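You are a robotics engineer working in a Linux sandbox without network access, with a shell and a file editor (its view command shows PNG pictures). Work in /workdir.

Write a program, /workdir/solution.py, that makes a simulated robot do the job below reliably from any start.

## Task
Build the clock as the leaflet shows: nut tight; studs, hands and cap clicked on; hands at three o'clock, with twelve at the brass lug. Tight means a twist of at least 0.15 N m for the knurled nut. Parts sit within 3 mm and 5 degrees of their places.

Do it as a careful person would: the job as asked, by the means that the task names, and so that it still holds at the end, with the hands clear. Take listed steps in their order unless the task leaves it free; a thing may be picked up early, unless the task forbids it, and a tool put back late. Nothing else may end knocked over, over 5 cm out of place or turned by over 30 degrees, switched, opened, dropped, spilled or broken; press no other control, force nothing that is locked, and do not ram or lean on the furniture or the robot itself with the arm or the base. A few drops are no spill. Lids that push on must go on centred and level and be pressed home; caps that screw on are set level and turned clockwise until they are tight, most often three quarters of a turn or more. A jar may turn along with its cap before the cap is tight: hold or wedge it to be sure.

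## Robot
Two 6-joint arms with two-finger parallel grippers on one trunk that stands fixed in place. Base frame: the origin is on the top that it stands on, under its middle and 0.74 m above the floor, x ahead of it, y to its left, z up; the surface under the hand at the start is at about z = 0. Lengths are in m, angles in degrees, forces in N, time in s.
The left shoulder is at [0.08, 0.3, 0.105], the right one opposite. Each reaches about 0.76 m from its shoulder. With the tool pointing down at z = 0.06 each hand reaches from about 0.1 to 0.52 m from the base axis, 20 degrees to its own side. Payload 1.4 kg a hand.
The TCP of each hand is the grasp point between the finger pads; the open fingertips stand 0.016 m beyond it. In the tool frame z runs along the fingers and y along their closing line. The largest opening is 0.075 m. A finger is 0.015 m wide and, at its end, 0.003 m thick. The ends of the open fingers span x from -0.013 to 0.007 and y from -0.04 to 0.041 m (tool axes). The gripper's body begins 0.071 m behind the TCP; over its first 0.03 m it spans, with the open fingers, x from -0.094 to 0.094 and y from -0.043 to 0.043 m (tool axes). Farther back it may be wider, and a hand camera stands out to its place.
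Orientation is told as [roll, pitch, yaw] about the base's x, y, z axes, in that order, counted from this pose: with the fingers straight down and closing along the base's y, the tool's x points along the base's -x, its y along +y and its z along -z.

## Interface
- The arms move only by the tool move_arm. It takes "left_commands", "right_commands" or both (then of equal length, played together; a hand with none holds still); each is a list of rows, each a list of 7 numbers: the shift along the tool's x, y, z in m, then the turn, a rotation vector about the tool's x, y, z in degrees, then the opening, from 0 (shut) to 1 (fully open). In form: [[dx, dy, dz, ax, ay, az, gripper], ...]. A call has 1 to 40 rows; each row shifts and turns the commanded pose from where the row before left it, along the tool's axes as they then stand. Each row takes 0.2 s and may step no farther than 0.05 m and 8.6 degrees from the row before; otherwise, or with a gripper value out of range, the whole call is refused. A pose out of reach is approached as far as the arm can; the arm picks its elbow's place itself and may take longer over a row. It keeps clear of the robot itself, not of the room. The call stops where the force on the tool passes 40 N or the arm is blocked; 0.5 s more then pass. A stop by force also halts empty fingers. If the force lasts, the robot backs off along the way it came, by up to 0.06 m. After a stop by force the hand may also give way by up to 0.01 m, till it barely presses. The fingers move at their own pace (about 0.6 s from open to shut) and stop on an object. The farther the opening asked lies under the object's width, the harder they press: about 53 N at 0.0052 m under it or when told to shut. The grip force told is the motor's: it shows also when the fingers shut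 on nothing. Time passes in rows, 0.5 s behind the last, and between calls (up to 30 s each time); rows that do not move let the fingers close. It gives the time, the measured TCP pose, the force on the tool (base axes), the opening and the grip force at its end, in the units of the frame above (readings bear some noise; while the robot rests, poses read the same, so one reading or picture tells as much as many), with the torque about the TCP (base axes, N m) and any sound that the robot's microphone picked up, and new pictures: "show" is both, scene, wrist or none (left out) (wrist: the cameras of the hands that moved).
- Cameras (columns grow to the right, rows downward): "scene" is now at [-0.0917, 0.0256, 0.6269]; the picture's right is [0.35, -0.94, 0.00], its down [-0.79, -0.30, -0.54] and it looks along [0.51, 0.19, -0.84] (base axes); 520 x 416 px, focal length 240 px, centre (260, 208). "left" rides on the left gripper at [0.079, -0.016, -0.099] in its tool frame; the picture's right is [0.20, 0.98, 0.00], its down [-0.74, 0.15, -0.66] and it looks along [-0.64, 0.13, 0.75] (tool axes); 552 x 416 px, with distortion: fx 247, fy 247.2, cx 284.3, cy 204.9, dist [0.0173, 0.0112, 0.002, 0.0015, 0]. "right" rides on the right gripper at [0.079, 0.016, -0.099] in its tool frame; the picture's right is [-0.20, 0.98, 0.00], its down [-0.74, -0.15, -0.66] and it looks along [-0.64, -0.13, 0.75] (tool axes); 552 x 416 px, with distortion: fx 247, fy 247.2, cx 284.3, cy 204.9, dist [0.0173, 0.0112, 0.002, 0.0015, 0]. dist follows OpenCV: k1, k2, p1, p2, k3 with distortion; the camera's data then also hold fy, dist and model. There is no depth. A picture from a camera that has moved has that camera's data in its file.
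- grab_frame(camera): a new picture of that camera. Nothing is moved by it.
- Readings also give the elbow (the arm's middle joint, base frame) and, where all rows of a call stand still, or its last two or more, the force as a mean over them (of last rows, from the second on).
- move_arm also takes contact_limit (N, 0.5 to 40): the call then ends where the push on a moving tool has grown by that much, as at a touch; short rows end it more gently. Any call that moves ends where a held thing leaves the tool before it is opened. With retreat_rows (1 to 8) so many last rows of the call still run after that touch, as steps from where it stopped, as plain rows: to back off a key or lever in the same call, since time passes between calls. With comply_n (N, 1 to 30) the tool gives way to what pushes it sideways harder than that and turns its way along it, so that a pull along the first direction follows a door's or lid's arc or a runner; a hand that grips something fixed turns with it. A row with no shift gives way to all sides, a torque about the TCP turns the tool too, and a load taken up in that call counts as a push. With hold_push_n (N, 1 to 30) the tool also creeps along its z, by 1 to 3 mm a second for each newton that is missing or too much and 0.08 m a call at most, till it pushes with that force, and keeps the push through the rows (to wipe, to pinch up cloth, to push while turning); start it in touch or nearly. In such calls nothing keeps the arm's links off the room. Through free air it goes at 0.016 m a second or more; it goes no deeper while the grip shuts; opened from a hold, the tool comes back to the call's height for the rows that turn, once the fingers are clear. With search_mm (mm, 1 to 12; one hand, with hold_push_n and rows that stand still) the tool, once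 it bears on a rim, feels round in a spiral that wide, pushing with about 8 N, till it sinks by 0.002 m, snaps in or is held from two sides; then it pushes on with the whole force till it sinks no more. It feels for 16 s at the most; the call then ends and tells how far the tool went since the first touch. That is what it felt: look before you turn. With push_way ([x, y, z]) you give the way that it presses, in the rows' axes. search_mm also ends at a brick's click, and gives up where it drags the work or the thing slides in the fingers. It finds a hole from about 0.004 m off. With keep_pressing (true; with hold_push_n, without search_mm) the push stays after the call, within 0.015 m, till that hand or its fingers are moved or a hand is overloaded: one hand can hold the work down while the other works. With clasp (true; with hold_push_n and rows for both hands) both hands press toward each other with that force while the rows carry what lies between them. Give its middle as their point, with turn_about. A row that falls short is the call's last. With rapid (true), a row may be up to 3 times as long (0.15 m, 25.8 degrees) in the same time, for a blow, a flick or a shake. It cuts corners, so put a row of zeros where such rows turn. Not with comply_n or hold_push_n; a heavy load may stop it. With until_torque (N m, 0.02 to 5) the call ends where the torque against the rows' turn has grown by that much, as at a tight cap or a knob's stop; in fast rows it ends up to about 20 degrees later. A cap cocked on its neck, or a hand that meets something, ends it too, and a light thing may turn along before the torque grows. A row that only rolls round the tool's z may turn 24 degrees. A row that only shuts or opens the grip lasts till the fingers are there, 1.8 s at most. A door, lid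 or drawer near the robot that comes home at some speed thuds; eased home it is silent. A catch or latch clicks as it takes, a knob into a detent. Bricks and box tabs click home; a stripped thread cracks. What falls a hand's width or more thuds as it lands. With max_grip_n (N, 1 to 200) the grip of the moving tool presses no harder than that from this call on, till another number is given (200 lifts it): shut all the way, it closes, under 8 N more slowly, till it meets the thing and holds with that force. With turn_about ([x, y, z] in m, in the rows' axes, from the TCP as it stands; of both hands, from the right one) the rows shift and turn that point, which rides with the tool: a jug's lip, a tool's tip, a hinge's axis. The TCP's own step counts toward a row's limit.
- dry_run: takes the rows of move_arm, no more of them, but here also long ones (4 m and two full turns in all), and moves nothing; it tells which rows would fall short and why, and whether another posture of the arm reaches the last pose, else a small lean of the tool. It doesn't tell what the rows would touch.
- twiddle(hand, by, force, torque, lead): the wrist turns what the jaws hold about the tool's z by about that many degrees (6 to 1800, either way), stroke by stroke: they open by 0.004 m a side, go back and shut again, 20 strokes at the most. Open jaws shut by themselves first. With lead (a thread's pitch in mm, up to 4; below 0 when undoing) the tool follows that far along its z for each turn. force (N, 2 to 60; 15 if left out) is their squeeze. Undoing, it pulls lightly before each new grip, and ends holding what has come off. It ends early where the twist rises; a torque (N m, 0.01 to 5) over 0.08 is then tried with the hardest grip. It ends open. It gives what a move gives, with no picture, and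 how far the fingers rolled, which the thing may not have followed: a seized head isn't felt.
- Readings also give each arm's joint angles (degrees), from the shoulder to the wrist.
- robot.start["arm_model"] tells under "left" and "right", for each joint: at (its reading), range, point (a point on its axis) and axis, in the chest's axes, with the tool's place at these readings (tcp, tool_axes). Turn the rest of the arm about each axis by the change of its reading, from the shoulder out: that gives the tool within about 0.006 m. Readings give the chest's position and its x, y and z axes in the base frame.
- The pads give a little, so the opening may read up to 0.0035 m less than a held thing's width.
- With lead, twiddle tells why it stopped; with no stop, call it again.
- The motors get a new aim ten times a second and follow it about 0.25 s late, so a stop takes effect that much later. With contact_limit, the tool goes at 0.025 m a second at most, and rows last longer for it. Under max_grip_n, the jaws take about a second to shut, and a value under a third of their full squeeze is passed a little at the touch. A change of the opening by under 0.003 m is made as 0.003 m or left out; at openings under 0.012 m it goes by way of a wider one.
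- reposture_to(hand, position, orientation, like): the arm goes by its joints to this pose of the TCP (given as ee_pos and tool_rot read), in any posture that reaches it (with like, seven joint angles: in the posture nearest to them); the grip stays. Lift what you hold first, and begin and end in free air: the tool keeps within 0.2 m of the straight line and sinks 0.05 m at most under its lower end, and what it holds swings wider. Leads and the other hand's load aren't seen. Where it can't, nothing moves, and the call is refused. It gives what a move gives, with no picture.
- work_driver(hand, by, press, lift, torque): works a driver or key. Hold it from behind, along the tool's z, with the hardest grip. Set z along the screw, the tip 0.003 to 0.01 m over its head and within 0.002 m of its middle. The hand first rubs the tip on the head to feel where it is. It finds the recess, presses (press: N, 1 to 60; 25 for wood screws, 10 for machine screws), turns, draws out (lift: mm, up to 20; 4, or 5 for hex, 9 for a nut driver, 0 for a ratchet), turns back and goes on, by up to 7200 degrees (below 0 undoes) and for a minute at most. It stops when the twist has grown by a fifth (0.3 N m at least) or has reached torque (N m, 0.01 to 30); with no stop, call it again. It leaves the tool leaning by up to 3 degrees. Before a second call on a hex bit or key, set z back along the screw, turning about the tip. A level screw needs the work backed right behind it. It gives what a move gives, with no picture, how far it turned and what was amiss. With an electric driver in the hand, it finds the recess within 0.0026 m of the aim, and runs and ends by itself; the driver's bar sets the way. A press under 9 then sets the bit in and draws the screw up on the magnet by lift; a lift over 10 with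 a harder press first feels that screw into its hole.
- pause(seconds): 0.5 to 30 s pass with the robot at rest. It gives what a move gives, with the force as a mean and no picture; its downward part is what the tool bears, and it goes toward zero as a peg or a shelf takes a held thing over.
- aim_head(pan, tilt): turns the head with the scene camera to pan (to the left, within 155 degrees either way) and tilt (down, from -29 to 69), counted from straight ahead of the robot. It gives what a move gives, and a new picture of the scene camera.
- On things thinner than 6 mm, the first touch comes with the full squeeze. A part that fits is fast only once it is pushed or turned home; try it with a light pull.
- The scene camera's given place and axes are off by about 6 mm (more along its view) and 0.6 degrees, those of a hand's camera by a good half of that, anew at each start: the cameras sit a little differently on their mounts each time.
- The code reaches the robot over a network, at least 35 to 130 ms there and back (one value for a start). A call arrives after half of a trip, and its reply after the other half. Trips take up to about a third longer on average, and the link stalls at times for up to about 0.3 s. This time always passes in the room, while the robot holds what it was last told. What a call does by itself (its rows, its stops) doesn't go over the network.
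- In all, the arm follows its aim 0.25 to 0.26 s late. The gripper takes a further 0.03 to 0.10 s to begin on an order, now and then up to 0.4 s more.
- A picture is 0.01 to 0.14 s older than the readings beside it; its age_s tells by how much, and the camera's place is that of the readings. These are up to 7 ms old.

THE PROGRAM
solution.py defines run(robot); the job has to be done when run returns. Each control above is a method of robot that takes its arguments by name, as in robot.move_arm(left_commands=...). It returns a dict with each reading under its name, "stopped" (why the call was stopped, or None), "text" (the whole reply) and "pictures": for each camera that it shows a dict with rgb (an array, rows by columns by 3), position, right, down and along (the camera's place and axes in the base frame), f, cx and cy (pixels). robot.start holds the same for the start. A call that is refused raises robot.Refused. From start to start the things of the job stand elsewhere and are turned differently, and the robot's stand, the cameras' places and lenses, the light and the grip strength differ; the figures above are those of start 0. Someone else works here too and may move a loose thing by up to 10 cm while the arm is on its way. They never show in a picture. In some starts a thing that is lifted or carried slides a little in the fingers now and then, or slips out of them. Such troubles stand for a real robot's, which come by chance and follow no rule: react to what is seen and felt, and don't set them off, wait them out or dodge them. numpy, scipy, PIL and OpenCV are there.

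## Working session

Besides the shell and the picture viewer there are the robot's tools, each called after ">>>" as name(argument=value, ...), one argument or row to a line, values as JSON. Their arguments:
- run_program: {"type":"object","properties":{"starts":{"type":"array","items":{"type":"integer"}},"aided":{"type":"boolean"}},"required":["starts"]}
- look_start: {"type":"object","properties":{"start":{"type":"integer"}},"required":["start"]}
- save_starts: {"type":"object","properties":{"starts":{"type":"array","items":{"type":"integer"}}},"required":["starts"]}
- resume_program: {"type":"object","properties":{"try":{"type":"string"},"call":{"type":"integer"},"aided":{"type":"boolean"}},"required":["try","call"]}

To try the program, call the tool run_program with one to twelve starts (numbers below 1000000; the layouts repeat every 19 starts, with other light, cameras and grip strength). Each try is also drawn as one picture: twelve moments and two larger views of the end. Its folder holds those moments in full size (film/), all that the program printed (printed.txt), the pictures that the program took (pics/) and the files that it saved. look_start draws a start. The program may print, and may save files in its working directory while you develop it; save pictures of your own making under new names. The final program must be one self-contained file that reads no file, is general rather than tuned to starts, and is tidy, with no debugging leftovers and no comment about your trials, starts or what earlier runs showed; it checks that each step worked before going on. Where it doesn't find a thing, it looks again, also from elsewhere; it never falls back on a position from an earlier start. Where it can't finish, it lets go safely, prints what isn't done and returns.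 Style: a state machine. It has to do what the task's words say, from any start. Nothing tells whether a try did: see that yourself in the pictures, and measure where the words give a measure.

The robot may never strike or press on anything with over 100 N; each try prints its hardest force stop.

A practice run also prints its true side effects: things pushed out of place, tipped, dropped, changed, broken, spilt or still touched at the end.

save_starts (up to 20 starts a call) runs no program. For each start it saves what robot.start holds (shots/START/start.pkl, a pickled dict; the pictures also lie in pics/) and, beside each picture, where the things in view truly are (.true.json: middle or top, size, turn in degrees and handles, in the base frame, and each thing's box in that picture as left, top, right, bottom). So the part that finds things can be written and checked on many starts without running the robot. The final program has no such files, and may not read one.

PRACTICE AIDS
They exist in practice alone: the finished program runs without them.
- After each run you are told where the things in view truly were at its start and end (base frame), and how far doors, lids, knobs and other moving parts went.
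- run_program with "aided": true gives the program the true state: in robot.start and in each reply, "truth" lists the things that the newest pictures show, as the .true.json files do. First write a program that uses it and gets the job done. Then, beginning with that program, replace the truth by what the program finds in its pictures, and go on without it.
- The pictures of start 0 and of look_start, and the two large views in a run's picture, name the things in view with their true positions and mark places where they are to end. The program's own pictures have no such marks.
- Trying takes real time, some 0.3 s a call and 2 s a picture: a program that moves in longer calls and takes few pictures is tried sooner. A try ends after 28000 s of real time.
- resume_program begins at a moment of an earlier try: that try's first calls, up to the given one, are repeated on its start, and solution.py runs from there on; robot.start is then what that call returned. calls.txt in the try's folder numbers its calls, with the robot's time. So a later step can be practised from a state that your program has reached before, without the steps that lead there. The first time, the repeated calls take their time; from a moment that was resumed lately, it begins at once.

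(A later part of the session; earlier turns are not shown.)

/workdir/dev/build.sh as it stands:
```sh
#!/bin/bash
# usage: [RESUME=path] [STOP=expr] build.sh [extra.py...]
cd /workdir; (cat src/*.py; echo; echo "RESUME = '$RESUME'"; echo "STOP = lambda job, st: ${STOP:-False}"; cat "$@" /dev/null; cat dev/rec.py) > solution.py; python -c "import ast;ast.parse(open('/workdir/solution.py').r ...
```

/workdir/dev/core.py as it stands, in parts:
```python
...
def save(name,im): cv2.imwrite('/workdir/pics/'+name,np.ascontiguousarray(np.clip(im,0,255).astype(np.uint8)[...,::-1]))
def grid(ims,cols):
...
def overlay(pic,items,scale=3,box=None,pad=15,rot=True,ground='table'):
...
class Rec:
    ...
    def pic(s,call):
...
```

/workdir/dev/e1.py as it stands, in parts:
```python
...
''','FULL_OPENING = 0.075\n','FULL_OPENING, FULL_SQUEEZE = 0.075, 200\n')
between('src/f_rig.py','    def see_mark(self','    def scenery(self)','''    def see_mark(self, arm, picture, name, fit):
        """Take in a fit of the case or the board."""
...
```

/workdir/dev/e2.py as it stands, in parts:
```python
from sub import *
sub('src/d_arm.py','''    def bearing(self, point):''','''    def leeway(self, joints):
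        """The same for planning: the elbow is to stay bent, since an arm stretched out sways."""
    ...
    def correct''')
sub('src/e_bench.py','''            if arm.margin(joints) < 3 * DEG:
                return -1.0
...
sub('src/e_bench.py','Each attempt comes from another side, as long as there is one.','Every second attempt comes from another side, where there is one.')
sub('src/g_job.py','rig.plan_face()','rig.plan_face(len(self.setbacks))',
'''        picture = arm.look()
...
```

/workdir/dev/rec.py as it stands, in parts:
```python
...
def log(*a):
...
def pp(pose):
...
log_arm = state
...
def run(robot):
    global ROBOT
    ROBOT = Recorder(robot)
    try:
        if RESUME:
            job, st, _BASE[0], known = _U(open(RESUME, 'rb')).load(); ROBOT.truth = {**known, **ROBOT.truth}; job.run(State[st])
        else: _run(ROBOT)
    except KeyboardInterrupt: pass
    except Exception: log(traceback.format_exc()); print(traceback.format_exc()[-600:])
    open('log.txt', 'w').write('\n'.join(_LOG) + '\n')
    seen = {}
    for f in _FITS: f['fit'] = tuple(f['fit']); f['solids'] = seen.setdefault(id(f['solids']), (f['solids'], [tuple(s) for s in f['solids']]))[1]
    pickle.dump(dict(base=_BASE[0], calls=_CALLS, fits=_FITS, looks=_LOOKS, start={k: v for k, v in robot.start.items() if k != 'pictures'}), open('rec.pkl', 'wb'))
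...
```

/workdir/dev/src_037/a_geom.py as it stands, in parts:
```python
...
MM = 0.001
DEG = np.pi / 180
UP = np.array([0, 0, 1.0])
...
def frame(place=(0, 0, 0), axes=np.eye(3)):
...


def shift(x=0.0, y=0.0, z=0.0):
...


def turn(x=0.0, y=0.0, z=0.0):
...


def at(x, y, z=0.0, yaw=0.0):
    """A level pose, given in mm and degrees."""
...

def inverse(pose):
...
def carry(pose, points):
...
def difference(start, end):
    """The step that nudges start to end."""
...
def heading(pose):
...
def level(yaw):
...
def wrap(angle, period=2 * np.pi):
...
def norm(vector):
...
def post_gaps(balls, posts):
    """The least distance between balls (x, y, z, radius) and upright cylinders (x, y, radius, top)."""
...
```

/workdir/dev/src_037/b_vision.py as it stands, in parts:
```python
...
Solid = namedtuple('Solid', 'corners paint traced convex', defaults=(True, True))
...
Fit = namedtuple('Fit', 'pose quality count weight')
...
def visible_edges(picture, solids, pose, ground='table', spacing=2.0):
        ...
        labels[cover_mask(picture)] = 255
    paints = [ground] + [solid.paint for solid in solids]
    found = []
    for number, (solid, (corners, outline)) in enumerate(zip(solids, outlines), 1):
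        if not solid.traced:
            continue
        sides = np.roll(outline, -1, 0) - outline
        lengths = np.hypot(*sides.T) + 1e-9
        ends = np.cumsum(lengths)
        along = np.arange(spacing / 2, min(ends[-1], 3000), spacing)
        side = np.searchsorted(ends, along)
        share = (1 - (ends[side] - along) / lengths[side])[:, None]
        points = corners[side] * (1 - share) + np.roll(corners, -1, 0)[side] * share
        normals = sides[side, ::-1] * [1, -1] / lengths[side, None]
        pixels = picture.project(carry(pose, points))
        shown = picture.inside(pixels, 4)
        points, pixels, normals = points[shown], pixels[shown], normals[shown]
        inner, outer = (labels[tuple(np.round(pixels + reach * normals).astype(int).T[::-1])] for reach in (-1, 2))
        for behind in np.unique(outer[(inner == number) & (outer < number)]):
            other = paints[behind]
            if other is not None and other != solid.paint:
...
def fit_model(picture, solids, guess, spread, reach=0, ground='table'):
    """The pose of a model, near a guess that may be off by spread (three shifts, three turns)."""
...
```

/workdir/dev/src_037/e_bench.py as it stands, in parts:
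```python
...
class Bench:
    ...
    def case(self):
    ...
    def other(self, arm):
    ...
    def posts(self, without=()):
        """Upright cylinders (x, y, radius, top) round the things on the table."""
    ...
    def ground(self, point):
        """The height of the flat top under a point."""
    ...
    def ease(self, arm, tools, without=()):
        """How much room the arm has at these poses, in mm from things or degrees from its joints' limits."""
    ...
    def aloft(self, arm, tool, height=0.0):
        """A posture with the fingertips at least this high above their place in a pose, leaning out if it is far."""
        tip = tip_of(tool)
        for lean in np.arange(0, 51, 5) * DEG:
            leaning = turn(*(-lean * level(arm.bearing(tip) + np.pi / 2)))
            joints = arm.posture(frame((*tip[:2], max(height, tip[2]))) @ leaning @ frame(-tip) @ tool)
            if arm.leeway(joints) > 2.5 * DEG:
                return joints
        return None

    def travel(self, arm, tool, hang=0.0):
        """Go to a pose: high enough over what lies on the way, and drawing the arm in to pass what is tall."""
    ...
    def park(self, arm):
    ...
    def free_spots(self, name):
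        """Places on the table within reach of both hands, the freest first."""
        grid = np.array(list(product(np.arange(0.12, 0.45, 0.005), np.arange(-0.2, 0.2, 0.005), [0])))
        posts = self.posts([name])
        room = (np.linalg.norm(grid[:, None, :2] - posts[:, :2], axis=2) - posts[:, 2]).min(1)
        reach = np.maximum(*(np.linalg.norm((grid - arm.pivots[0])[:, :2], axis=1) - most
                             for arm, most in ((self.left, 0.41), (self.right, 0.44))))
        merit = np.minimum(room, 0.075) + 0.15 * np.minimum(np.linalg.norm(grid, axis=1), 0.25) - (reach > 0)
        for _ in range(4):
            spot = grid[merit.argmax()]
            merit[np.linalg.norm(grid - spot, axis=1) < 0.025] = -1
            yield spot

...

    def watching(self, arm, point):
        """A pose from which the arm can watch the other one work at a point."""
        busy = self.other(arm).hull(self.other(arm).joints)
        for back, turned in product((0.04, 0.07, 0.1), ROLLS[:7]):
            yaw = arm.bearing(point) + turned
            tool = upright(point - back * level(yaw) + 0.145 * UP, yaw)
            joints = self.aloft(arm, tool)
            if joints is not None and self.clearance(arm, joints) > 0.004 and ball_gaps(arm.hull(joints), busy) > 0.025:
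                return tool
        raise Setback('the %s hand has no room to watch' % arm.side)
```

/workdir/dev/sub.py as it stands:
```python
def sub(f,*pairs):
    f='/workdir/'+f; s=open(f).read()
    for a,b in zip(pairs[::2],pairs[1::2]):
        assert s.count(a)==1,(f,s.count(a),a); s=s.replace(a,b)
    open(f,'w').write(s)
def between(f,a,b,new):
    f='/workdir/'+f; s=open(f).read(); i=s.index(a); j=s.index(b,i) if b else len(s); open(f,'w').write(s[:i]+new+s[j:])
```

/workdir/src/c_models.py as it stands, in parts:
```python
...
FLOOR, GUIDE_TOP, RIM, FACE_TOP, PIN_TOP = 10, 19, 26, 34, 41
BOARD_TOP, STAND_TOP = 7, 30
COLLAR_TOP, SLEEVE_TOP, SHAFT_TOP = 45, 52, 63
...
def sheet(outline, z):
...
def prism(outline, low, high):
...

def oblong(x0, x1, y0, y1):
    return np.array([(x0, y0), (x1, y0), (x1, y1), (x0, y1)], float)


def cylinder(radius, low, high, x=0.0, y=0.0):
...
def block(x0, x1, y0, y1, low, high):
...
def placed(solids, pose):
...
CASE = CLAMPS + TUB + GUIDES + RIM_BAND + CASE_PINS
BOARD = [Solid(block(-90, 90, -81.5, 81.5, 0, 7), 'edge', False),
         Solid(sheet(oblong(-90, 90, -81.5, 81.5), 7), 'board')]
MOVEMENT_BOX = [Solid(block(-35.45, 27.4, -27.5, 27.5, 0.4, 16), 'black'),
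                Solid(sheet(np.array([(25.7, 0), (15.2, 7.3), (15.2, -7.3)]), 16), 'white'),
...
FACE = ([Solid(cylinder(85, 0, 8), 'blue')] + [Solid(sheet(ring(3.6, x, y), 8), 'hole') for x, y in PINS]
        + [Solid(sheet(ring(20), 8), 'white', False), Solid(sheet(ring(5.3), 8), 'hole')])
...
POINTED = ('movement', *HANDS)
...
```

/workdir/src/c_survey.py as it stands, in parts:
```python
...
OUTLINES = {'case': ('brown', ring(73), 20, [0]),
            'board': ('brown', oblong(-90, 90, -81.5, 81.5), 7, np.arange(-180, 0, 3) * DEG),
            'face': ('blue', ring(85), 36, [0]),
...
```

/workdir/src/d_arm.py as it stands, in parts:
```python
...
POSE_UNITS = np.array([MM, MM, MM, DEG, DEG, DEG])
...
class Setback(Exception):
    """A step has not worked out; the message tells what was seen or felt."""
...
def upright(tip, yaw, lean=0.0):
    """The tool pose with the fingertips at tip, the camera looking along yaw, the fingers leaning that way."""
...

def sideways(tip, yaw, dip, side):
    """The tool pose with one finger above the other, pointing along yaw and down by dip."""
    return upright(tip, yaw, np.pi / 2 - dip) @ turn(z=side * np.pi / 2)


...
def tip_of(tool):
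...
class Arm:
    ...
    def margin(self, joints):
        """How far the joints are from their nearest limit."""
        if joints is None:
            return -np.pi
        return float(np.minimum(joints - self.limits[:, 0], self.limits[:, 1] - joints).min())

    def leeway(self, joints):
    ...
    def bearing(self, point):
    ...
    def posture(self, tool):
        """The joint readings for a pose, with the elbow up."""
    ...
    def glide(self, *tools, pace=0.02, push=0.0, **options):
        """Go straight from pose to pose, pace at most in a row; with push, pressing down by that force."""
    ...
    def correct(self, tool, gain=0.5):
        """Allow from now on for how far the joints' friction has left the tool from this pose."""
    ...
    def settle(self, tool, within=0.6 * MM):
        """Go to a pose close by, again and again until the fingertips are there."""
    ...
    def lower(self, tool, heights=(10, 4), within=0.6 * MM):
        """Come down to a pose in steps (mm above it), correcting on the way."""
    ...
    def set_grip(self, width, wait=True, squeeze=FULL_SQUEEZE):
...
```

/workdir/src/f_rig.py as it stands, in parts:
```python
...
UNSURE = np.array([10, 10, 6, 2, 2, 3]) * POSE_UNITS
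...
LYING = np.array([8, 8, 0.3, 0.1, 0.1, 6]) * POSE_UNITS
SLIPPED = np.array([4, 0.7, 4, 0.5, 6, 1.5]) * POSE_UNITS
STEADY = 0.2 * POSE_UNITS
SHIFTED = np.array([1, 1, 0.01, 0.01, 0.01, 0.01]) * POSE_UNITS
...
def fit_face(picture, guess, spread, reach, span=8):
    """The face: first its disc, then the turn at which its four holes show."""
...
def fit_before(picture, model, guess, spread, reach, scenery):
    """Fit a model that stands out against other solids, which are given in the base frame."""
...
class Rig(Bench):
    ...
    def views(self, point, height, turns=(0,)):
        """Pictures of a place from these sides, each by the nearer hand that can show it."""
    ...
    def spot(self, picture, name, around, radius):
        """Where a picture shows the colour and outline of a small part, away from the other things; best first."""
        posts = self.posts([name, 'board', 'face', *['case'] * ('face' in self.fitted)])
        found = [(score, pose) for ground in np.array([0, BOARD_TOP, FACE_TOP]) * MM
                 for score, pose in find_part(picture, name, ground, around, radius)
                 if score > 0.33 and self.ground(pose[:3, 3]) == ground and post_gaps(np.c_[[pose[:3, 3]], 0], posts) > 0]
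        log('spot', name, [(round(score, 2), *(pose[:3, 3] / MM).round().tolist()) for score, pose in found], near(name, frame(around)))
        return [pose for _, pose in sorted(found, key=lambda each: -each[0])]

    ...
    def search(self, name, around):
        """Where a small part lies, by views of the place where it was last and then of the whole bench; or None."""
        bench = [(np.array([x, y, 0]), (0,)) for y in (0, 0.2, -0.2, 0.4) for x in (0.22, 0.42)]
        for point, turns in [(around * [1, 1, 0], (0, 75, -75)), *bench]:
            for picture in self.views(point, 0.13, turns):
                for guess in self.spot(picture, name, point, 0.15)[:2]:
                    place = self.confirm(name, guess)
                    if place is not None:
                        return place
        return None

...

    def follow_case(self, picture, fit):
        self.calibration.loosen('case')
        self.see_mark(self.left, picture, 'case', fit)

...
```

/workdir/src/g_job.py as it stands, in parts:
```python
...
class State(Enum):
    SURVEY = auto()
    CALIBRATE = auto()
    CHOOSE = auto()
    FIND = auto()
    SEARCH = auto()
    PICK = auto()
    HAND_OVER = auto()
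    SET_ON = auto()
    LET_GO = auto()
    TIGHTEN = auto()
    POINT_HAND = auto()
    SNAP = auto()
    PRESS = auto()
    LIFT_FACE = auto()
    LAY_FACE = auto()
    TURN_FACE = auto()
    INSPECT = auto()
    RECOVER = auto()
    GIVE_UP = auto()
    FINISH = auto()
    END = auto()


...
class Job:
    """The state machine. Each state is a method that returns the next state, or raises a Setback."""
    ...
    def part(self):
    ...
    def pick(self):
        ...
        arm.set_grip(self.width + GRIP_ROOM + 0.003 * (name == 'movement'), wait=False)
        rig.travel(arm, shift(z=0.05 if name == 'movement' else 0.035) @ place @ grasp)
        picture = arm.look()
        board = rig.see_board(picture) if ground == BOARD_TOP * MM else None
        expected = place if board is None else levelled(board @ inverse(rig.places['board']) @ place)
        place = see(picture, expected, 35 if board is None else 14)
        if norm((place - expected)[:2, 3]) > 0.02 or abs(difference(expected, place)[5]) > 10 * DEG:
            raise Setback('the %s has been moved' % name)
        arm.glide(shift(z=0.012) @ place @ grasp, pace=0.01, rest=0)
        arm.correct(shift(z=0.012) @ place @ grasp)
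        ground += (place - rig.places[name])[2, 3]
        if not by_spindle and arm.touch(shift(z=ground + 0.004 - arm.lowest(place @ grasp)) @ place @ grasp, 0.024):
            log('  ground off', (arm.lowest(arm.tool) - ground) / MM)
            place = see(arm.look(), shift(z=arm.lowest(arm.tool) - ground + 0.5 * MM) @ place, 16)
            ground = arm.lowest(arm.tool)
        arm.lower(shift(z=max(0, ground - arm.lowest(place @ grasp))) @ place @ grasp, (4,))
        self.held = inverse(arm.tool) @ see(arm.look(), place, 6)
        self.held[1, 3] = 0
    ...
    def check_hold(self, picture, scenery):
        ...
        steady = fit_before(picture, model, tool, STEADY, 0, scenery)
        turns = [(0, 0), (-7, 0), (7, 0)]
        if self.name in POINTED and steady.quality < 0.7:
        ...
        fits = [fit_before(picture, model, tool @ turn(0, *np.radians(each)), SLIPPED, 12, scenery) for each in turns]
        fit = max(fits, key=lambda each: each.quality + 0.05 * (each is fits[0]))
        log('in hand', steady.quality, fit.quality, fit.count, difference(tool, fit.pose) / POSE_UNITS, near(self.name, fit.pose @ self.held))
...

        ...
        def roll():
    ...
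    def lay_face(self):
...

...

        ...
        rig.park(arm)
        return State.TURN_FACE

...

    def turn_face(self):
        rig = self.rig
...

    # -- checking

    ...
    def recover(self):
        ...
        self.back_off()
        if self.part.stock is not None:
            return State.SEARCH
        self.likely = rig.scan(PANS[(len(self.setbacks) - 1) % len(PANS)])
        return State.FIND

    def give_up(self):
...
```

```bash
cd /workdir; cp -r src dev/src_038; python - <<'E'
import sys; sys.path.insert(0,'dev')
from sub import *
sub('src/d_arm.py','''        """How far the joints are from their nearest limit."""
        if joints is None:
            return -np.pi
        return float(np.minimum(joints - self.limits[:, 0], self.limits[:, 1] - joints).min())
''','''        """How far the joints are from their nearest limit, both as they read and as they truly stand."""
        if joints is None:
            return -np.pi
        both = np.array([joints, joints + self.errors[:6]])
        return float(np.minimum(both - self.limits[:, 0], self.limits[:, 1] - both).min())
''')
sub('src/g_job.py','''        arm.glide(shift(z=0.012) @ place @ grasp, pace=0.01, rest=0)
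        arm.correct(shift(z=0.012) @ place @ grasp)
''','''        if not arm.settle(shift(z=0.014) @ place @ grasp, 3 * MM):
            raise Setback('the fingers do not get over the %s' % name)
''')
between('src/g_job.py','''        turns = [(0, 0), (-7, 0), (7, 0)]''','''        fit = max(fits, key''','''        spread, turns = SLID, [(0, 0)]
        if self.name in POINTED:
            spread, turns = SLID_AND_TURNED, [(0, 0), (-7, 0), (7, 0)]
            if steady.quality < 0.7:
                turns += [(0, side * yaw) for yaw in (5, 10, 15, 20, 25) for side in (-1, 1)]
        fits = [fit_before(picture, model, tool @ turn(0, *np.radians(each)), spread, 12, scenery) for each in turns]
''')
sub('src/f_rig.py','''SLIPPED = np.array([4, 0.7, 4, 0.5, 6, 1.5]) * POSE_UNITS
''','''SLID = np.array([4, 0.7, 4, 0.05, 0.05, 0.05]) * POSE_UNITS
SLID_AND_TURNED = np.array([4, 0.7, 4, 0.5, 6, 1.5]) * POSE_UNITS
''')
sub('src/b_vision.py','''        ends = np.cumsum(lengths)
        along = np.arange(spacing / 2, min(ends[-1], 3000), spacing)
        side = np.searchsorted(ends, along)
        share = (1 - (ends[side] - along) / lengths[side])[:, None]
''','''        spans = np.minimum(lengths, 300)
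        ends = np.cumsum(spans)
        along = np.arange(spacing / 2, ends[-1], spacing)
        side = np.searchsorted(ends, along)
        share = (1 - (ends[side] - along) / spans[side])[:, None]
''')
sub('src/c_models.py','''def oblong(x0, x1, y0, y1):
    return np.array([(x0, y0), (x1, y0), (x1, y1), (x0, y1)], float)
''','''def oblong(x0, x1, y0, y1, pieces=1):
    corners = np.array([(x0, y0), (x1, y0), (x1, y1), (x0, y1)], float)
    return np.linspace(corners, np.roll(corners, -1, 0), pieces, endpoint=False, axis=1).reshape(-1, 2)
''','''BOARD = [Solid(block(-90, 90, -81.5, 81.5, 0, 7), 'edge', False),
         Solid(sheet(oblong(-90, 90, -81.5, 81.5), 7), 'board')]
''','''BOARD_OUTLINE = oblong(-90, 90, -81.5, 81.5, 6)
BOARD = [Solid(prism(BOARD_OUTLINE, 0, BOARD_TOP), 'edge', False),
         Solid(sheet(BOARD_OUTLINE, BOARD_TOP), 'board', convex=False)]
''')
sub('src/c_survey.py',"oblong(-90, 90, -81.5, 81.5), 7,","BOARD_OUTLINE, BOARD_TOP,")
E
sed -n 40,80p dev/core.py; cd dev; cat > t39.py <<'E'
from core import *
np.set_printoptions(precision=2)
rows=[]
for run in sorted(glob.glob('/workdir/runs/038*'))[3:9]:
    r=Rec(os.path.basename(run))
    for f in r.fits:
        if len(f['solids'])==2 and f['solids'][1][1]=='board':
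            p=r.pic(f['call']); p.pose=f['pose']; p.cover=f['cover']
            new=fit_model(p,BOARD,f['guess'],f['spread'],*f['a'],**f['k']); old=Fit(*f['fit'])
            d=difference(old.pose,new.pose)/POSE_UNITS
            rows.append((old.count,new.count,old.quality,new.quality,norm(d[:3])))
            if norm(d[:3])>1 or new.quality<0.8: print(run[-2:],f['call'],old.count,new.count,round(old.quality,2),round(new.quality,2),difference(f['guess'],old.pose)/POSE_UNITS,difference(f['guess'],new.pose)/POSE_UNITS)
rows=np.array(rows); print(len(rows),rows.mean(0),rows.min(0))
E
python t39.py
```

```text
def carry(pose, points): return np.asarray(points, float)[...,:3] @ pose[:3, :3].T + pose[:3, 3]
def calib(model,P,free,views,spread,iters=4,window=1.5,ground='table',verbose=True):
    "views: list of [pic,pose,(prior pose)]; model(P,pic)->solids"
    P=dict(P); spread=np.asarray(spread,float)
    for it in range(iters):
        H=np.eye(len(free))*0.02; g=np.zeros(len(free)); Q=[]
        for v in views:
            p=v[0]; S=model(P,p)
            f=fit_model(p,S,v[2] if len(v)>2 else v[1],spread,ground=ground); v[1]=f.pose; Q.append(f.quality)
            D=[model({**P,k:P[k]+0.01},p) for k in free]
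            S2=[s._replace(corners=np.hstack([s.corners]+[(d[i].corners-s.corners)/0.01 for d in D])) for i,s in enumerate(S)]
            e=visible_edges(p,S2,f.pose,ground)
            if e is None: continue
            o,pl=edge_offsets(p,e,e.pixels,window); X=e.points[:,:3]
            J=[(p.project(carry(nudge(f.pose,0.01*u*spread),X))-e.pixels)/0.01 for u in np.eye(6)]
            J+=[(p.project(carry(f.pose,X+0.01*e.points[:,3+3*k:6+3*k]))-e.pixels)/0.01 for k in range(len(free))]
            J=np.einsum('nk,jnk->nj',e.normals,np.array(J)); w=pl**2/(1+(o/(0.6*window))**2)**2
            A=J.T*w@J; b=J.T@(w*o); A[:6,:6]+=np.eye(6)
            if len(v)>2: b[:6]-=difference(v[2],f.pose)/spread
            K=A[6:,:6]@np.linalg.inv(A[:6,:6]); H+=A[6:,6:]-K@A[:6,6:]; g+=b[6:]-K@b[:6]
        dx=np.linalg.solve(H,g)
        for k,x in zip(free,dx): P[k]+=float(np.clip(x*1.3,-1.5,1.5))
        if verbose and (it==iters-1 or it==0): print('q',np.mean(Q).round(3),np.min(Q).round(2),{k:round(P[k],2) for k in free})
    return P
def paints(views,model,names=None):
    acc={}
    for v in views:
        p=v[0]; S=model(p); lab=np.zeros((p.height,p.width),np.uint8)
        for n,s in enumerate(S,1): fill(lab,silhouette(p,carry(v[1],s.corners),np.ptp(s.corners[:,2])==0)[1],n)
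        if p.cover: lab[cover_mask(p)]=255
        for n,s in enumerate(S,1):
            m=cv2.erode((lab==n).astype(np.uint8),np.ones((3,3)))>0
            if m.sum()>3: acc.setdefault(s.paint,[]).append(np.median(p.rgb[m],0))
    for k,a in acc.items(): print(k,np.percentile(a,[10,50,90],axis=0).round().astype(int).tolist())
RUN5=['005_start0','005_start7','005_start1','005_start3','005_start9','005_start13']
class FakeRobot:
    def __init__(s,i=0): s.start=pickle.load(open(f'/workdir/shots/{i}/start.pkl','rb'))
class Rec:
    def __init__(s,run):
        s.dir=sorted(glob.glob(f'/workdir/runs/{run}')or glob.glob(f'/workdir/runs/{run}*'))[0]; d=pickle.load(open(s.dir+'/rec.pkl','rb')); s.calls=d['calls']; s.fits=d['fits']; s.start=d['start']; s.moves=d.get('moves'); s.looks=d.get('looks',{}); s.base=d.get('base',0); s.calls=[('',{},{'pictures':{}})]*s.base+s.calls
        files=sorted((f for f in glob.glob(s.dir+'/pics/*.png') if not os.path.basename(f).startswith('000')),key=lambda f:(int(os.path.basename(f).split('_')[0]),f))
51 121 248 288 0.78 0.84 [-0.9   0.9   1.78 -0.38 -1.07  0.19] [-0.76  1.93  2.32 -1.32 -1.56  0.55]
51 160 257 266 0.92 0.92 [ 0.74 -0.28 -1.02 -0.16  0.03  0.19] [-0.84 -0.72 -1.26  0.69 -1.15 -0.52]
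52 131 213 337 0.92 0.76 [-0.56  0.34  0.67 -0.46 -0.49 -0.23] [-0.86 -0.08  1.5  -0.2  -0.09  0.06]
52 172 329 337 0.68 0.67 [-0.47  0.48  1.82 -0.25 -0.17 -0.05] [-0.43  0.82  1.86 -0.46 -0.14 -0.07]
53 16 313 306 0.85 0.79 [ 0.64  2.79  0.86 -0.07 -0.63  0.3 ] [ 1.05  1.48 -0.01  0.55  0.19 -0.14]
54 20 333 394 0.85 0.87 [-0.84 -0.57 -0.94  0.46 -0.08 -0.07] [-0.18 -0.84 -0.17  0.05  0.05 -0.03]
54 837 371 272 0.99 0.85 [ 2.83 -3.79  0.72  0.19 -0.61 -0.02] [ 3.36 -3.56 -0.59  0.96 -0.21  0.22]
55 127 292 286 1.0 0.79 [10.77 -1.84  3.14 -0.77 -0.04 -0.02] [ 3.99 -1.46  1.96 -0.35 -1.   -0.6 ]
56 132 212 230 0.99 0.98 [-0.22 -0.16  2.02  0.66  0.58  0.69] [-0.44  0.94  0.55  0.01 -0.52 -0.12]
56 173 285 274 0.88 0.83 [-0.81  0.75  0.73 -0.36 -0.58 -0.27] [0.19 0.42 0.75 0.16 0.23 0.18]
56 294 216 224 0.86 0.9 [ 0.98 -1.26  2.83 -0.54 -0.04 -0.35] [ 1.37 -0.48  2.23  0.06 -0.62 -0.16]
56 558 200 251 0.94 0.77 [-0.13 -0.84  3.93  0.36 -0.66  0.35] [ 2.33 -0.9   0.86 -1.59 -0.   -0.88]
64 [281.95 289.78   0.93   0.92   0.48] [191.   209.     0.68   0.67   0.01]
```

```bash
cd /workdir/dev; python - <<'E'
from core import *
ims=[]
for run,call in (('038_start54',837),('038_start55',127),('038_start56',558),('038_start52',172)):
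    r=Rec(run)
    for f in r.fits:
        if len(f['solids'])==2 and f['solids'][1][1]=='board' and f['call']==call:
            p=r.pic(f['call']); p.pose=f['pose']; p.cover=f['cover']
            new=fit_model(p,BOARD,f['guess'],f['spread'],*f['a'],**f['k'])
            ims.append(overlay(p,[(BOARD,new.pose)],1,box=(0,0,552,416)))
save('a.png',grid(ims,2))
E
```

```text
(no output)
```

View /workdir/pics/a.png

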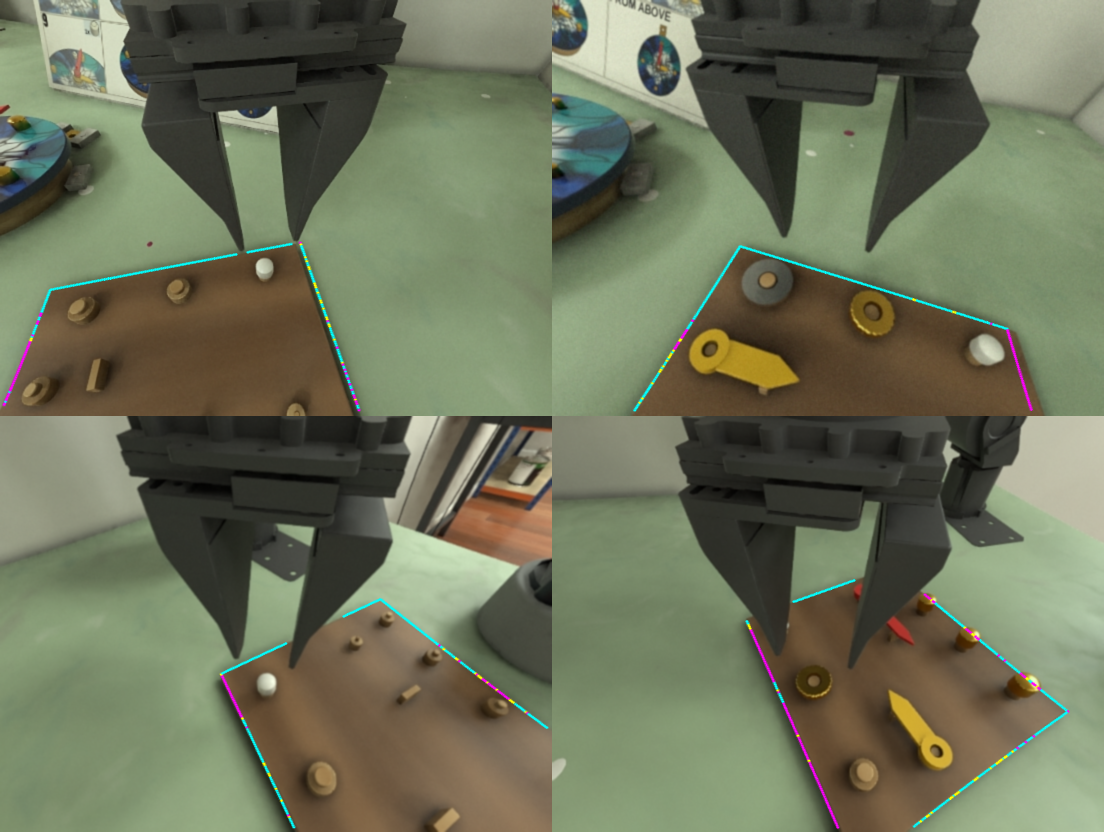

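```bash
cd /workdir; python - <<'E'
import sys; sys.path.insert(0,'dev')
from sub import *
sub('src/c_models.py',"Solid(prism(BOARD_OUTLINE, 0, BOARD_TOP), 'edge', False),","Solid(sheet(BOARD_OUTLINE, 0), 'edge', traced=False, convex=False),")
E
cd dev; python t39.py; cd ..; grep -n "=====" runs/038_start53/log.txt | sed -n 14,22p; sed -n '/LAY_FACE/,/RECOVER/p' runs/038_start53/log.txt | grep -v -e settle -e travel | cut -c1-200 | head -24
```

```text
51 121 248 288 0.78 0.84 [-0.9   0.9   1.78 -0.38 -1.07  0.19] [-0.77  1.93  2.23 -1.32 -1.51  0.55]
51 632 291 244 0.93 0.98 [ 1.17 -3.48  0.83  0.66 -2.   -0.61] [ 1.74 -2.62 -0.06  0.17 -1.05 -0.06]
52 172 329 337 0.68 0.67 [-0.47  0.48  1.82 -0.25 -0.17 -0.05] [-0.45  0.9   1.87 -0.49 -0.14 -0.05]
52 379 274 265 1.0 0.95 [ 0.24 -0.32  4.43 -0.55 -0.85  0.25] [ 2.15 -1.06  2.57 -0.77 -0.5   0.1 ]
54 20 333 394 0.85 0.87 [-0.84 -0.57 -0.94  0.46 -0.08 -0.07] [-0.17 -0.84 -0.16  0.05  0.05 -0.03]
54 638 330 384 0.83 0.89 [ 2.87 -3.15  0.83 -0.65  0.6   0.59] [ 2.78 -2.97 -0.51 -1.14  1.47  0.94]
55 127 292 286 1.0 0.85 [10.77 -1.84  3.14 -0.77 -0.04 -0.02] [ 4.43 -1.95  2.39 -0.03 -0.88 -0.53]
56 132 212 229 0.99 0.98 [-0.22 -0.16  2.02  0.66  0.58  0.69] [-0.99  0.84  0.79 -0.07 -0.67 -0.22]
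56 558 200 252 0.94 0.76 [-0.13 -0.84  3.93  0.36 -0.66  0.35] [-2.12  3.15  7.02  0.15 -0.73  0.24]
64 [281.95 289.91   0.93   0.92   0.5 ] [191.   209.     0.68   0.67   0.01]
130:[99] ===== LAY_FACE face t=204
155:[126] ===== TURN_FACE face t=243
163:[130] ===== RECOVER face t=248
168:[136] ===== FIND face t=257
173:[138] ===== RECOVER face t=264
178:[144] ===== FIND face t=272
183:[146] ===== RECOVER face t=279
188:[152] ===== FIND face t=288
193:[154] ===== RECOVER face t=295
[99] ===== LAY_FACE face t=204
[102] face 0.91 0.63 0.91 [291.5 157.7  91.9] [-8.9 -2.1 -1.6] T<[290. 158.  96.] -91.0 9 [ 75. 117.]>
[102] face held [ 4.5   5.02 -0.27 -0.17 -1.48 -1.26] [ 5.   6.6 91.9] [-8.9 -2.1 -1.1]
[106] face 0.89 0.97 0.90 [288.7 150.4  72.2] [-8.7 -0.2 -0.4] T<[287. 151.  76.] -90.0 9 [58. 95.]>
[106] face held [ 2.15 -0.82  0.25  0.06  0.28  0.  ] [ 2.2 -0.8 72.2] [-8.7 -0.2  0.1]
[112] face 0.96 1.00 0.97 [287.2 151.7  65. ] [-9.2 -0.2 -0.6] T<[286. 152.  69.] -90.0 9 [50. 88.]>
[112] face held [ 0.7   0.15 -0.18  0.04 -0.07 -0.13] [ 0.8  0.6 65. ] [-9.2 -0.2 -0.1]
[118] face 0.96 0.97 0.97 [285.5 151.7  60.3] [-9.  -0.4 -0.3] T<[284. 152.  64.] -90.0 9 [45. 83.]>
[118] face held [-0.62  0.42 -0.02  0.01 -0.07  0.19] [-1.   0.5 60.3] [-9.  -0.4  0.2]
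[121] face 0.96 0.97 0.96 [285.5 151.6  54.8] [-9.2 -0.2 -0.2] T<[284. 152.  59.] -90.0 9 [40. 78.]>
[121] face held [-1.05  0.58 -0.54 -0.09  0.1   0.15] [-1.   0.4 54.8] [-9.2 -0.2  0.2]
[122] laid [-0.7  0.7 50.7] [-8.7 -0.4  0.3]
[126] ===== TURN_FACE face t=243
[128] face 0.97 0.77 0.98 [286.1 148.9  43.1] [ 3.6 -2.8 -0.1] T<[285. 148.  48.] -89.0 4 [35. 61.]>
[128] face lies [-0.3 -2.3 43.1] [ 3.6 -2.8  0.4]
[130] face 0.96 0.75 0.96 [285.9 149.7  43.2] [ 3.4 -2.9  0. ] T<[285. 148.  48.] -89.0 4 [35. 61.]>
[130] face lies [-0.6 -1.5 43.2] [ 3.4 -2.9  0.5]
[130] SETBACK face the face has not gone down over the pins
[130] ===== RECOVER face t=248
```

```bash
cd /workdir; grep -h "face lies" runs/03[2-8]_*/log.txt | awk '{print $0}' | sed 's/\[ */[/g' | awk '{gsub(/\]/,"",$6); print int($6+0.5)}' | sort -n | uniq -c | tr '\n' ';'; python - <<'E'
import sys; sys.path.insert(0,'dev')
from sub import *
sub('src/d_arm.py','''def sideways(tip''','''def leaning(tool, yaw, lean):
    """A tool pose tipped about the fingertips, so that the fingers point more along yaw."""
    return frame(tip_of(tool)) @ turn(*(-lean * level(yaw + np.pi / 2))) @ frame(-tip_of(tool)) @ tool


def sideways(tip''')
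sub('src/e_bench.py','''            leaning = turn(*(-lean * level(arm.bearing(tip) + np.pi / 2)))
            joints = arm.posture(frame((*tip[:2], max(height, tip[2]))) @ leaning @ frame(-tip) @ tool)
''','''            joints = arm.posture(shift(z=max(0, height - tip[2])) @ leaning(tool, arm.bearing(tip), lean))
''','''    def watching(self''','''    def plan_push(self, tips, yaw):
        """An arm, and its poses with the back of a finger at these points, facing along yaw."""
        for lean, arm, side in product(np.arange(0, 41, 8) * DEG, (self.left, self.right), (1, -1)):
            tools = [leaning(upright(tip, yaw + side * np.pi / 2), arm.bearing(tip), lean) for tip in tips]
            if self.ease(arm, tools, ['face', 'case']) > 0:
                return arm, tools
        raise Setback('no hand gets to the rim of the face')

    def watching(self''')
sub('src/f_rig.py','''        posts = self.posts([name, 'board', 'face', *['case'] * ('face' in self.fitted)])
''','''        posts = self.posts([name])
''','''                 if score > 0.33 and self.ground(pose[:3, 3]) == ground and post_gaps(np.c_[[pose[:3, 3]], 0], posts) > 0]
''','''                 if score > 0.33 and self.ground(pose[:3, 3]) == ground
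                 and post_gaps(np.array([(*pose[:2, 3], ground + 2 * MM, 0)]), posts) > 0]
''','''        bench = [(np.array([x, y, 0]), (0,)) for y in (0, 0.2, -0.2, 0.4) for x in (0.22, 0.42)]
        for point, turns in [(around * [1, 1, 0], (0, 75, -75)), *bench]:
''','''        bench = [(x, y, 0) for y in (0, 0.2, -0.2, 0.4) for x in (0.22, 0.42)] + [(0.07, 0.13, 0), (0.07, -0.13, 0)]
        for point, turns in [(around * [1, 1, 0], (0, 75, -75)), *((np.array(each), (0,)) for each in bench)]:
''','''    def follow_case(self''','''    def see_spindle(self, picture, face):
        """The case's pose, shifted to where the spindle shows above a face that has not gone down."""
        tip = [Solid(cylinder(2, SLEEVE_TOP, SHAFT_TOP), 'steel')]
        fit = fit_before(picture, tip, self.case, 2 * SHIFTED, 5, placed(FACE, face))
        log('spindle', fit.quality, fit.count, difference(self.case, fit.pose) / POSE_UNITS)
        return fit.pose if fit.quality > 0.65 else self.case

    def follow_case(self''')
sub('src/g_job.py','''    TURN_FACE = auto()
''','''    CHECK_FACE = auto()
    NUDGE_FACE = auto()
''','return State.TURN_FACE','return State.CHECK_FACE','''        if self.part.stock is not None:
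            return State.SEARCH
''','''        if self.part.stock is not None:
            return State.SEARCH
        if name == 'face' and name in rig.places and norm((rig.places[name] - rig.case)[:2, 3]) < 0.01:
            return State.NUDGE_FACE
''')
between('src/g_job.py','    def turn_face(self):','    # -- checking','''    def check_face(self):
        rig = self.rig
        rig.places.pop('face', None)
        for picture in rig.views(rig.case[:3, 3], 0.1, (0, 60)):
            fit = fit_face(picture, rig.case @ shift(z=0.033), UNSURE, 20, 45)
            log('face lies', pp(inverse(rig.case) @ fit.pose))
            if fit.quality > 0.5:
                if fit.pose[2, 3] < (RIM + 5) * MM:
                    rig.places.pop('face', None)
                    rig.fitted.append('face')
                    return State.CHOOSE
                rig.places['face'], self.target = fit.pose, rig.see_spindle(picture, fit.pose)
        raise Setback('the face has not gone down over the pins')

    def nudge_face(self):
        """Push a face that hangs on the spindle or the pins by its rim, to the middle and round, so that it drops."""
        rig, face = self.rig, self.rig.places['face']
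        yaw = np.arctan2(*(face - self.target)[1::-1, 3])
        turned = wrap(heading(rig.case) - heading(face), np.pi / 2)
        middle = np.r_[self.target[:2, 3], carry(face, 0.085 * level(yaw - heading(face)))[2] + 2 * MM]
        outside = middle + 0.1 * level(yaw)
        way = [outside + 0.03 * UP, outside, middle + 0.088 * level(yaw), middle + 0.085 * level(yaw + 1.5 * turned)]
        self.arm, (above, beside, *pushes) = rig.plan_push(way, yaw)
        log('nudge', self.arm.side, yaw / DEG, turned / DEG, (face - self.target)[:2, 3] / MM)
        rig.park(rig.other(self.arm))
        self.arm.set_grip(0, wait=False)
        rig.travel(self.arm, above)
        self.arm.lower(beside, within=MM)
        self.arm.glide(*pushes, pace=0.002)
        log_arm(self.arm, 'pushed')
        self.arm.glide(beside, above, pace=0.008)
        return State.CHECK_FACE

''')
sub('dev/rec.py',"job.run(State[st])","job.run(State[{'TURN_FACE': 'CHECK_FACE'}.get(st, st)])")
E
RESUME=/workdir/runs/038_start53/ck_126_TURN_FACE.pkl STOP="job.name=='washer'" dev/build.sh
```

```text
      5 24;     37 25;      1 33;      1 34;      1 35;      2 43;
```

>>> resume_program(
  try="038_start53",
  call=126,
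  aided=true,
)

```text
start 53: the program ran to its end; ended at 265 s after 16 calls; force stops 0; side effects: none; picture: runs/039_start53/film.png
truly, at the start (base frame, m): clock movement middle [0.163, -0.226, 0.027], turned 16.0 degrees; poured clock face middle [0.283, 0.364, 0.034], turned -103.0 degrees; washer middle [0.329, -0.009, 0.018], turned -102.0 degrees; knurled nut middle [0.317, -0.068, 0.019], turned -102.0 degrees; hour stud middle [0.213, 0.021, 0.022], turned -102.0 degrees; hour stud middle [0.204, -0.022, 0.022], turned -102.0 degrees; hour stud middle [0.195, -0.065, 0.022], turned -102.0 degrees; hour stud middle [0.187, -0.108, 0.022], turned -102.0 degrees; hour hand middle [0.289, -0.008, 0.019], turned -102.0 degrees; minute hand middle [0.233, -0.081, 0.019], turned -12.0 degrees; clock case middle [0.307, 0.15, 0.021], turned -90.0 degrees; long frame rail middle [0.282, 0.505, 0.011], turned 0.0 degrees; clock leaflet middle [0.563, 0.092, 0.133], turned -81.0 degrees; short frame rail middle [0.282, 0.554, 0.011], turned 0.0 degrees; peg board middle [0.26, -0.056, 0.01], turned -102.0 degrees; long frame rail middle [0.282, 0.603, 0.011], turned 0.0 degrees
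truly, at the end (base frame, m): clock movement middle [0.283, 0.15, 0.037], turned -90.0 degrees; poured clock face middle [0.287, 0.151, 0.03], turned -90.0 degrees; washer middle [0.329, -0.009, 0.018], turned -102.0 degrees; knurled nut middle [0.317, -0.068, 0.019], turned -102.0 degrees; hour stud middle [0.213, 0.021, 0.022], turned -102.0 degrees; hour stud middle [0.204, -0.022, 0.022], turned -102.0 degrees; hour stud middle [0.195, -0.065, 0.022], turned -102.0 degrees; hour stud middle [0.187, -0.108, 0.022], turned -102.0 degrees; hour hand middle [0.289, -0.008, 0.019], turned -102.0 degrees; minute hand middle [0.233, -0.081, 0.019], turned -12.0 degrees; centre cap middle [0.305, -0.126, 0.021], turned -102.0 degrees; clock case middle [0.307, 0.15, 0.021], turned -90.0 degrees; drying puck middle [0.283, 0.361, 0.015], turned -123.0 degrees; peg board middle [0.26, -0.056, 0.01], turned -102.0 degrees; clock leaflet middle [0.563, 0.092, 0.133], turned -81.0 degrees; long frame rail middle [0.282, 0.505, 0.011], turned 0.0 degrees
```

```bash
cd /workdir; cut -c1-190 runs/039_start53/log.txt; grep -l -E "face lies \[.* 3[345]\.[0-9]\]|face lies \[.* 32\.[5-9]\]" runs/03[2-8]_*/log.txt | while read f; do echo $f; grep -B1 "face lies" $f | cut -c1-150; done
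```

```text
[126] ===== CHECK_FACE face t=243
[126] travel left via 0 room 0.00 height 80.00
[128] face 0.97 0.98 0.97 [285.8 148.8  43. ] [ 3.6 -2.8 -0.1] T<[285. 148.  48.] -89.0 4 [35. 61.]>
[128] face lies [-0.6 -2.4 43. ] [ 3.6 -2.8  0.3]
[128] spindle 0.53 15 [-1.75 -0.89 -0.    0.   -0.   -0.  ]
[128] travel left via 0 room 0.00 height 80.00
[130] face 0.97 0.62 0.96 [286.  149.8  43.3] [ 3.4 -2.7  0. ] T<[285. 148.  48.] -89.0 4 [35. 61.]>
[130] face lies [-0.5 -1.4 43.3] [ 3.4 -2.7  0.5]
[130] spindle 0.56 16 [-0.37 -1.59 -0.    0.   -0.    0.  ]
[130] SETBACK face the face has not gone down over the pins
[130] ===== RECOVER face t=248
[130] recover right tip [ 280.8 -318.3  129.1] F [0.6, 0.2, 1.0] T [-0.01, -0.03, 0.01] open 29.6 0.10
[131] TRUTH face [([0.285, 0.148, 0.048], -89.0, 4, [0.035, 0.061])]
[134] ===== NUDGE_FACE face t=252
[134] nudge left -110.95 -0.48 [-0.53 -1.38]
[134] travel left via 0 room 0.00 height 80.00
[138]    settle [ 0.4 -0.1  1.1]
[139] pushed left tip [254.8  71.7  37.3] F [-0.2, -0.7, 0.9] T [-0.01, -0.01, 0.01] open 0.0 45.60
[140] ===== CHECK_FACE face t=262
[140] travel left via 0 room 0.00 height 80.00
[142] face 0.94 0.60 0.91 [288.3 151.7  25. ] [0.2 0.2 0.1] T<[287. 151.  30.] -90.0 0 [26. 34.]>
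[142] face lies [ 1.8  0.5 25. ] [0.2 0.2 0.5]
[142] ===== CHOOSE face t=265
[142] ===== PICK washer t=265
runs/032_start20/log.txt
[164] face 0.51 0.43 0.49 [335.9 149.1  35.1] [-1.7  4.8 -4.4] T<[337. 150.  30.] -90.0 0 [26. 34.]>
[164] face lies [-1.7 -3.8 35.1] [-1.7  4.8 -3.9]
--
[166] face 0.92 0.52 0.87 [338.1 152.7  24.8] [-0.1  0.3  0.3] T<[337. 150.  30.] -90.0 0 [26. 34.]>
[166] face lies [ 0.5 -0.2 24.8] [-0.1  0.3  0.7]
runs/034_start32/log.txt
[129] face 0.58 0.59 0.60 [336.3 149.6  33.1] [-5.4  1.9 -0.3] T<[337. 150.  30.] -90.0 0 [26. 34.]>
[129] face lies [-0.4 -1.4 33.1] [-5.4  1.9 -0.4]
--
[131] face 0.93 0.61 0.89 [337.2 150.3  25.3] [-0.4  0.5  0.3] T<[337. 150.  30.] -90.0 0 [26. 34.]>
[131] face lies [ 0.5 -0.6 25.3] [-0.4  0.5  0.3]
runs/038_start51/log.txt
[117] face 0.50 0.70 0.55 [335.6 149.3  33.9] [-5.7  1.9 -0.3] T<[336. 150.  30.] -90.0 0 [26. 34.]>
[117] face lies [-0.4 -1.3 33.9] [-5.7  1.9 -0.3]
--
[119] face 0.91 0.61 0.85 [335.9 150.7  25.2] [-0.3  0.4  0.1] T<[336. 150.  30.] -90.0 0 [26. 34.]>
[119] face lies [-0.1  0.1 25.2] [-0.3  0.4  0.1]
```

```bash
cd /workdir; python - <<'E'
import sys; sys.path.insert(0,'dev')
from sub import *
between('src/f_rig.py','    def see_spindle','    def follow_case','')
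between('src/g_job.py','    def check_face(self):','        outside = middle','''    def check_face(self):
        rig = self.rig
        rig.places.pop('face', None)
        for picture in rig.views(rig.case[:3, 3], 0.1, (0, 60)):
            fit = max((fit_face(picture, rig.case @ at(0, 0, height), UNSURE, 20, 45) for height in (RIM, PIN_TOP)),
                      key=lambda each: each.quality)
            log('face lies', pp(inverse(rig.case) @ fit.pose))
            if fit.quality > 0.5:
                rig.places['face'] = fit.pose
                if fit.pose[2, 3] < (RIM + 4) * MM:
                    del rig.places['face']
                    rig.fitted.append('face')
                    return State.CHOOSE
        raise Setback('the face has not gone down over the pins')

    def nudge_face(self):
        """Push a face that hangs on the spindle or the pins by its rim, to the middle and round, so that it drops."""
        rig, face = self.rig, self.rig.places['face']
        yaw = np.arctan2(*(face - rig.case)[1::-1, 3])
        turned = wrap(heading(rig.case) - heading(face), np.pi / 2)
        middle = np.r_[rig.case[:2, 3], carry(face, 0.085 * level(yaw - heading(face)))[2] + 2 * MM]
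''')
sub('src/g_job.py','(face - self.target)[:2, 3] / MM)','(face - rig.case)[:2, 3] / MM)')
E
cat > /tmp/x1.py <<'E'
_lay = Job.lay_face
def _lay2(self):
    c = self.rig.places['case']; self.rig.places['case'] = c @ turn(z=3.5 * DEG)
    try: return _lay(self)
    finally: self.rig.places['case'] = c
Job.lay_face = _lay2
E
RESUME=/workdir/runs/038_start53/ck_99_LAY_FACE.pkl STOP="job.name=='washer'" dev/build.sh /tmp/x1.py
```

```text
(no output)
```

>>> resume_program(
  try="038_start53",
  call=99,
  aided=true,
)

```text
start 53: the program ran to its end; ended at 292 s after 61 calls; force stops 0; side effects: none; picture: runs/040_start53/film.png
truly, at the start (base frame, m): clock movement middle [0.163, -0.226, 0.027], turned 16.0 degrees; poured clock face middle [0.283, 0.364, 0.034], turned -103.0 degrees; washer middle [0.329, -0.009, 0.018], turned -102.0 degrees; knurled nut middle [0.317, -0.068, 0.019], turned -102.0 degrees; hour stud middle [0.213, 0.021, 0.022], turned -102.0 degrees; hour stud middle [0.204, -0.022, 0.022], turned -102.0 degrees; hour stud middle [0.195, -0.065, 0.022], turned -102.0 degrees; hour stud middle [0.187, -0.108, 0.022], turned -102.0 degrees; hour hand middle [0.289, -0.008, 0.019], turned -102.0 degrees; minute hand middle [0.233, -0.081, 0.019], turned -12.0 degrees; clock case middle [0.307, 0.15, 0.021], turned -90.0 degrees; long frame rail middle [0.282, 0.505, 0.011], turned 0.0 degrees; clock leaflet middle [0.563, 0.092, 0.133], turned -81.0 degrees; short frame rail middle [0.282, 0.554, 0.011], turned 0.0 degrees; peg board middle [0.26, -0.056, 0.01], turned -102.0 degrees; long frame rail middle [0.282, 0.603, 0.011], turned 0.0 degrees
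truly, at the end (base frame, m): clock movement middle [0.283, 0.151, 0.037], turned -90.0 degrees; poured clock face middle [0.287, 0.15, 0.03], turned -90.0 degrees; washer middle [0.329, -0.009, 0.018], turned -102.0 degrees; knurled nut middle [0.317, -0.068, 0.019], turned -102.0 degrees; hour stud middle [0.213, 0.021, 0.022], turned -102.0 degrees; hour stud middle [0.204, -0.022, 0.022], turned -102.0 degrees; hour stud middle [0.195, -0.065, 0.022], turned -102.0 degrees; hour stud middle [0.187, -0.108, 0.022], turned -102.0 degrees; hour hand middle [0.289, -0.008, 0.019], turned -102.0 degrees; minute hand middle [0.233, -0.081, 0.019], turned -12.0 degrees; centre cap middle [0.305, -0.126, 0.021], turned -102.0 degrees; clock case middle [0.307, 0.15, 0.021], turned -90.0 degrees; drying puck middle [0.283, 0.361, 0.015], turned -123.0 degrees; peg board middle [0.26, -0.056, 0.01], turned -102.0 degrees; clock leaflet middle [0.563, 0.092, 0.133], turned -81.0 degrees; long frame rail middle [0.282, 0.505, 0.011], turned 0.0 degrees
```

```bash
cd /workdir; sed -n '/laid/,$p' runs/040_start53/log.txt | grep -v -e settle -e travel | cut -c1-170 | head -50
```

```text
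[125] laid [ 0.8  0.8 51. ] [-8.7  0.2  0.2]
[129] ===== CHECK_FACE face t=245
[131] face 0.95 0.96 0.95 [287.3 147.6  43.5] [3.1 0.  3.6] T<[286. 147.  48.] -86.0 3 [40. 57.]>
[131] face 0.95 0.96 0.95 [287.3 147.6  43.5] [3.1 0.  3.5] T<[286. 147.  48.] -86.0 3 [40. 57.]>
[131] face lies [ 0.8 -3.5 43.5] [3.1 0.  4. ]
[133] face 0.98 0.64 0.96 [287.2 148.7  43.2] [2.9 0.  3.6] T<[286. 147.  48.] -86.0 3 [40. 57.]>
[133] face 0.98 0.66 0.96 [287.2 148.7  43.2] [2.9 0.  3.7] T<[286. 147.  48.] -86.0 3 [40. 57.]>
[133] face lies [ 0.7 -2.4 43.2] [2.9 0.  4.1]
[133] SETBACK face the face has not gone down over the pins
[133] ===== RECOVER face t=251
[133] recover right tip [ 280.3 -317.5  130.1] F [0.7, 0.1, 1.2] T [0.03, -0.03, 0.03] open 29.6 0.10
[134] TRUTH face [([0.286, 0.147, 0.048], -86.0, 3, [0.04, 0.057])]
[137] ===== NUDGE_FACE face t=254
[137] nudge left -73.70 -4.10 [ 0.71 -2.43]
[143] pushed left tip [305.7  65.7  38.8] F [0.8, -0.9, 0.6] T [0.02, 0.03, -0.04] open 0.0 46.40
[144] ===== CHECK_FACE face t=266
[146] face 0.97 0.65 0.96 [286.7 152.1  40.2] [0.2 0.1 3.3] T<[286. 151.  45.] -86.0 0 [41. 49.]>
[146] face 0.97 0.64 0.96 [286.7 152.1  40.2] [0.2 0.1 3.2] T<[286. 151.  45.] -86.0 0 [41. 49.]>
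[146] face lies [ 0.2  1.  40.2] [0.2 0.1 3.7]
[148] face 0.97 0.73 0.97 [286.7 152.1  40.5] [-0.   0.2  3. ] T<[286. 151.  45.] -86.0 0 [41. 49.]>
[148] face 0.97 0.92 0.97 [286.7 152.1  40.5] [-0.   0.2  3. ] T<[286. 151.  45.] -86.0 0 [41. 49.]>
[148] face lies [ 0.2  0.9 40.5] [-0.   0.2  3.5]
[148] SETBACK face the face has not gone down over the pins
[148] ===== RECOVER face t=274
[148] recover left tip [276.8 145.4 100.1] F [2.2, -1.7, 0.2] T [0.01, 0.0, -0.04] open 75.0 0.00
[149] TRUTH face [([0.286, 0.151, 0.045], -86.0, 0, [0.041, 0.049])]
[152] ===== NUDGE_FACE face t=277
[152] nudge left 74.77 -3.50 [0.26 0.94]
[157] pushed left tip [314.9 233.5  41.8] F [-0.7, 0.9, -0.3] T [0.02, 0.0, -0.02] open 0.0 40.50
[158] ===== CHECK_FACE face t=289
[160] face 0.94 0.58 0.90 [287.9 149.4  24.9] [ 0.2  0.2 -0.2] T<[287. 150.  30.] -90.0 0 [26. 34.]>
[160] face 0.46 0.50 0.47 [285.8 147.4  39.4] [-4.9  5.1  0.5] T<[287. 150.  30.] -90.0 0 [26. 34.]>
[160] face lies [ 1.5 -1.7 24.9] [0.2 0.2 0.3]
[160] ===== CHOOSE face t=292
[160] ===== PICK washer t=292
```

```bash
cd /workdir; dev/build.sh; cat dev/ov.sh
```

```text
#!/bin/bash
for d in /workdir/runs/$1*; do echo "== $(basename $d) $(grep -c ' caught ' $d/log.txt) pecks"; grep -e SETBACK -e Traceback -e "= PRESS" -e leant -e TRUTH -e MISSED $d/log.txt | cut -c1-150; done
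```

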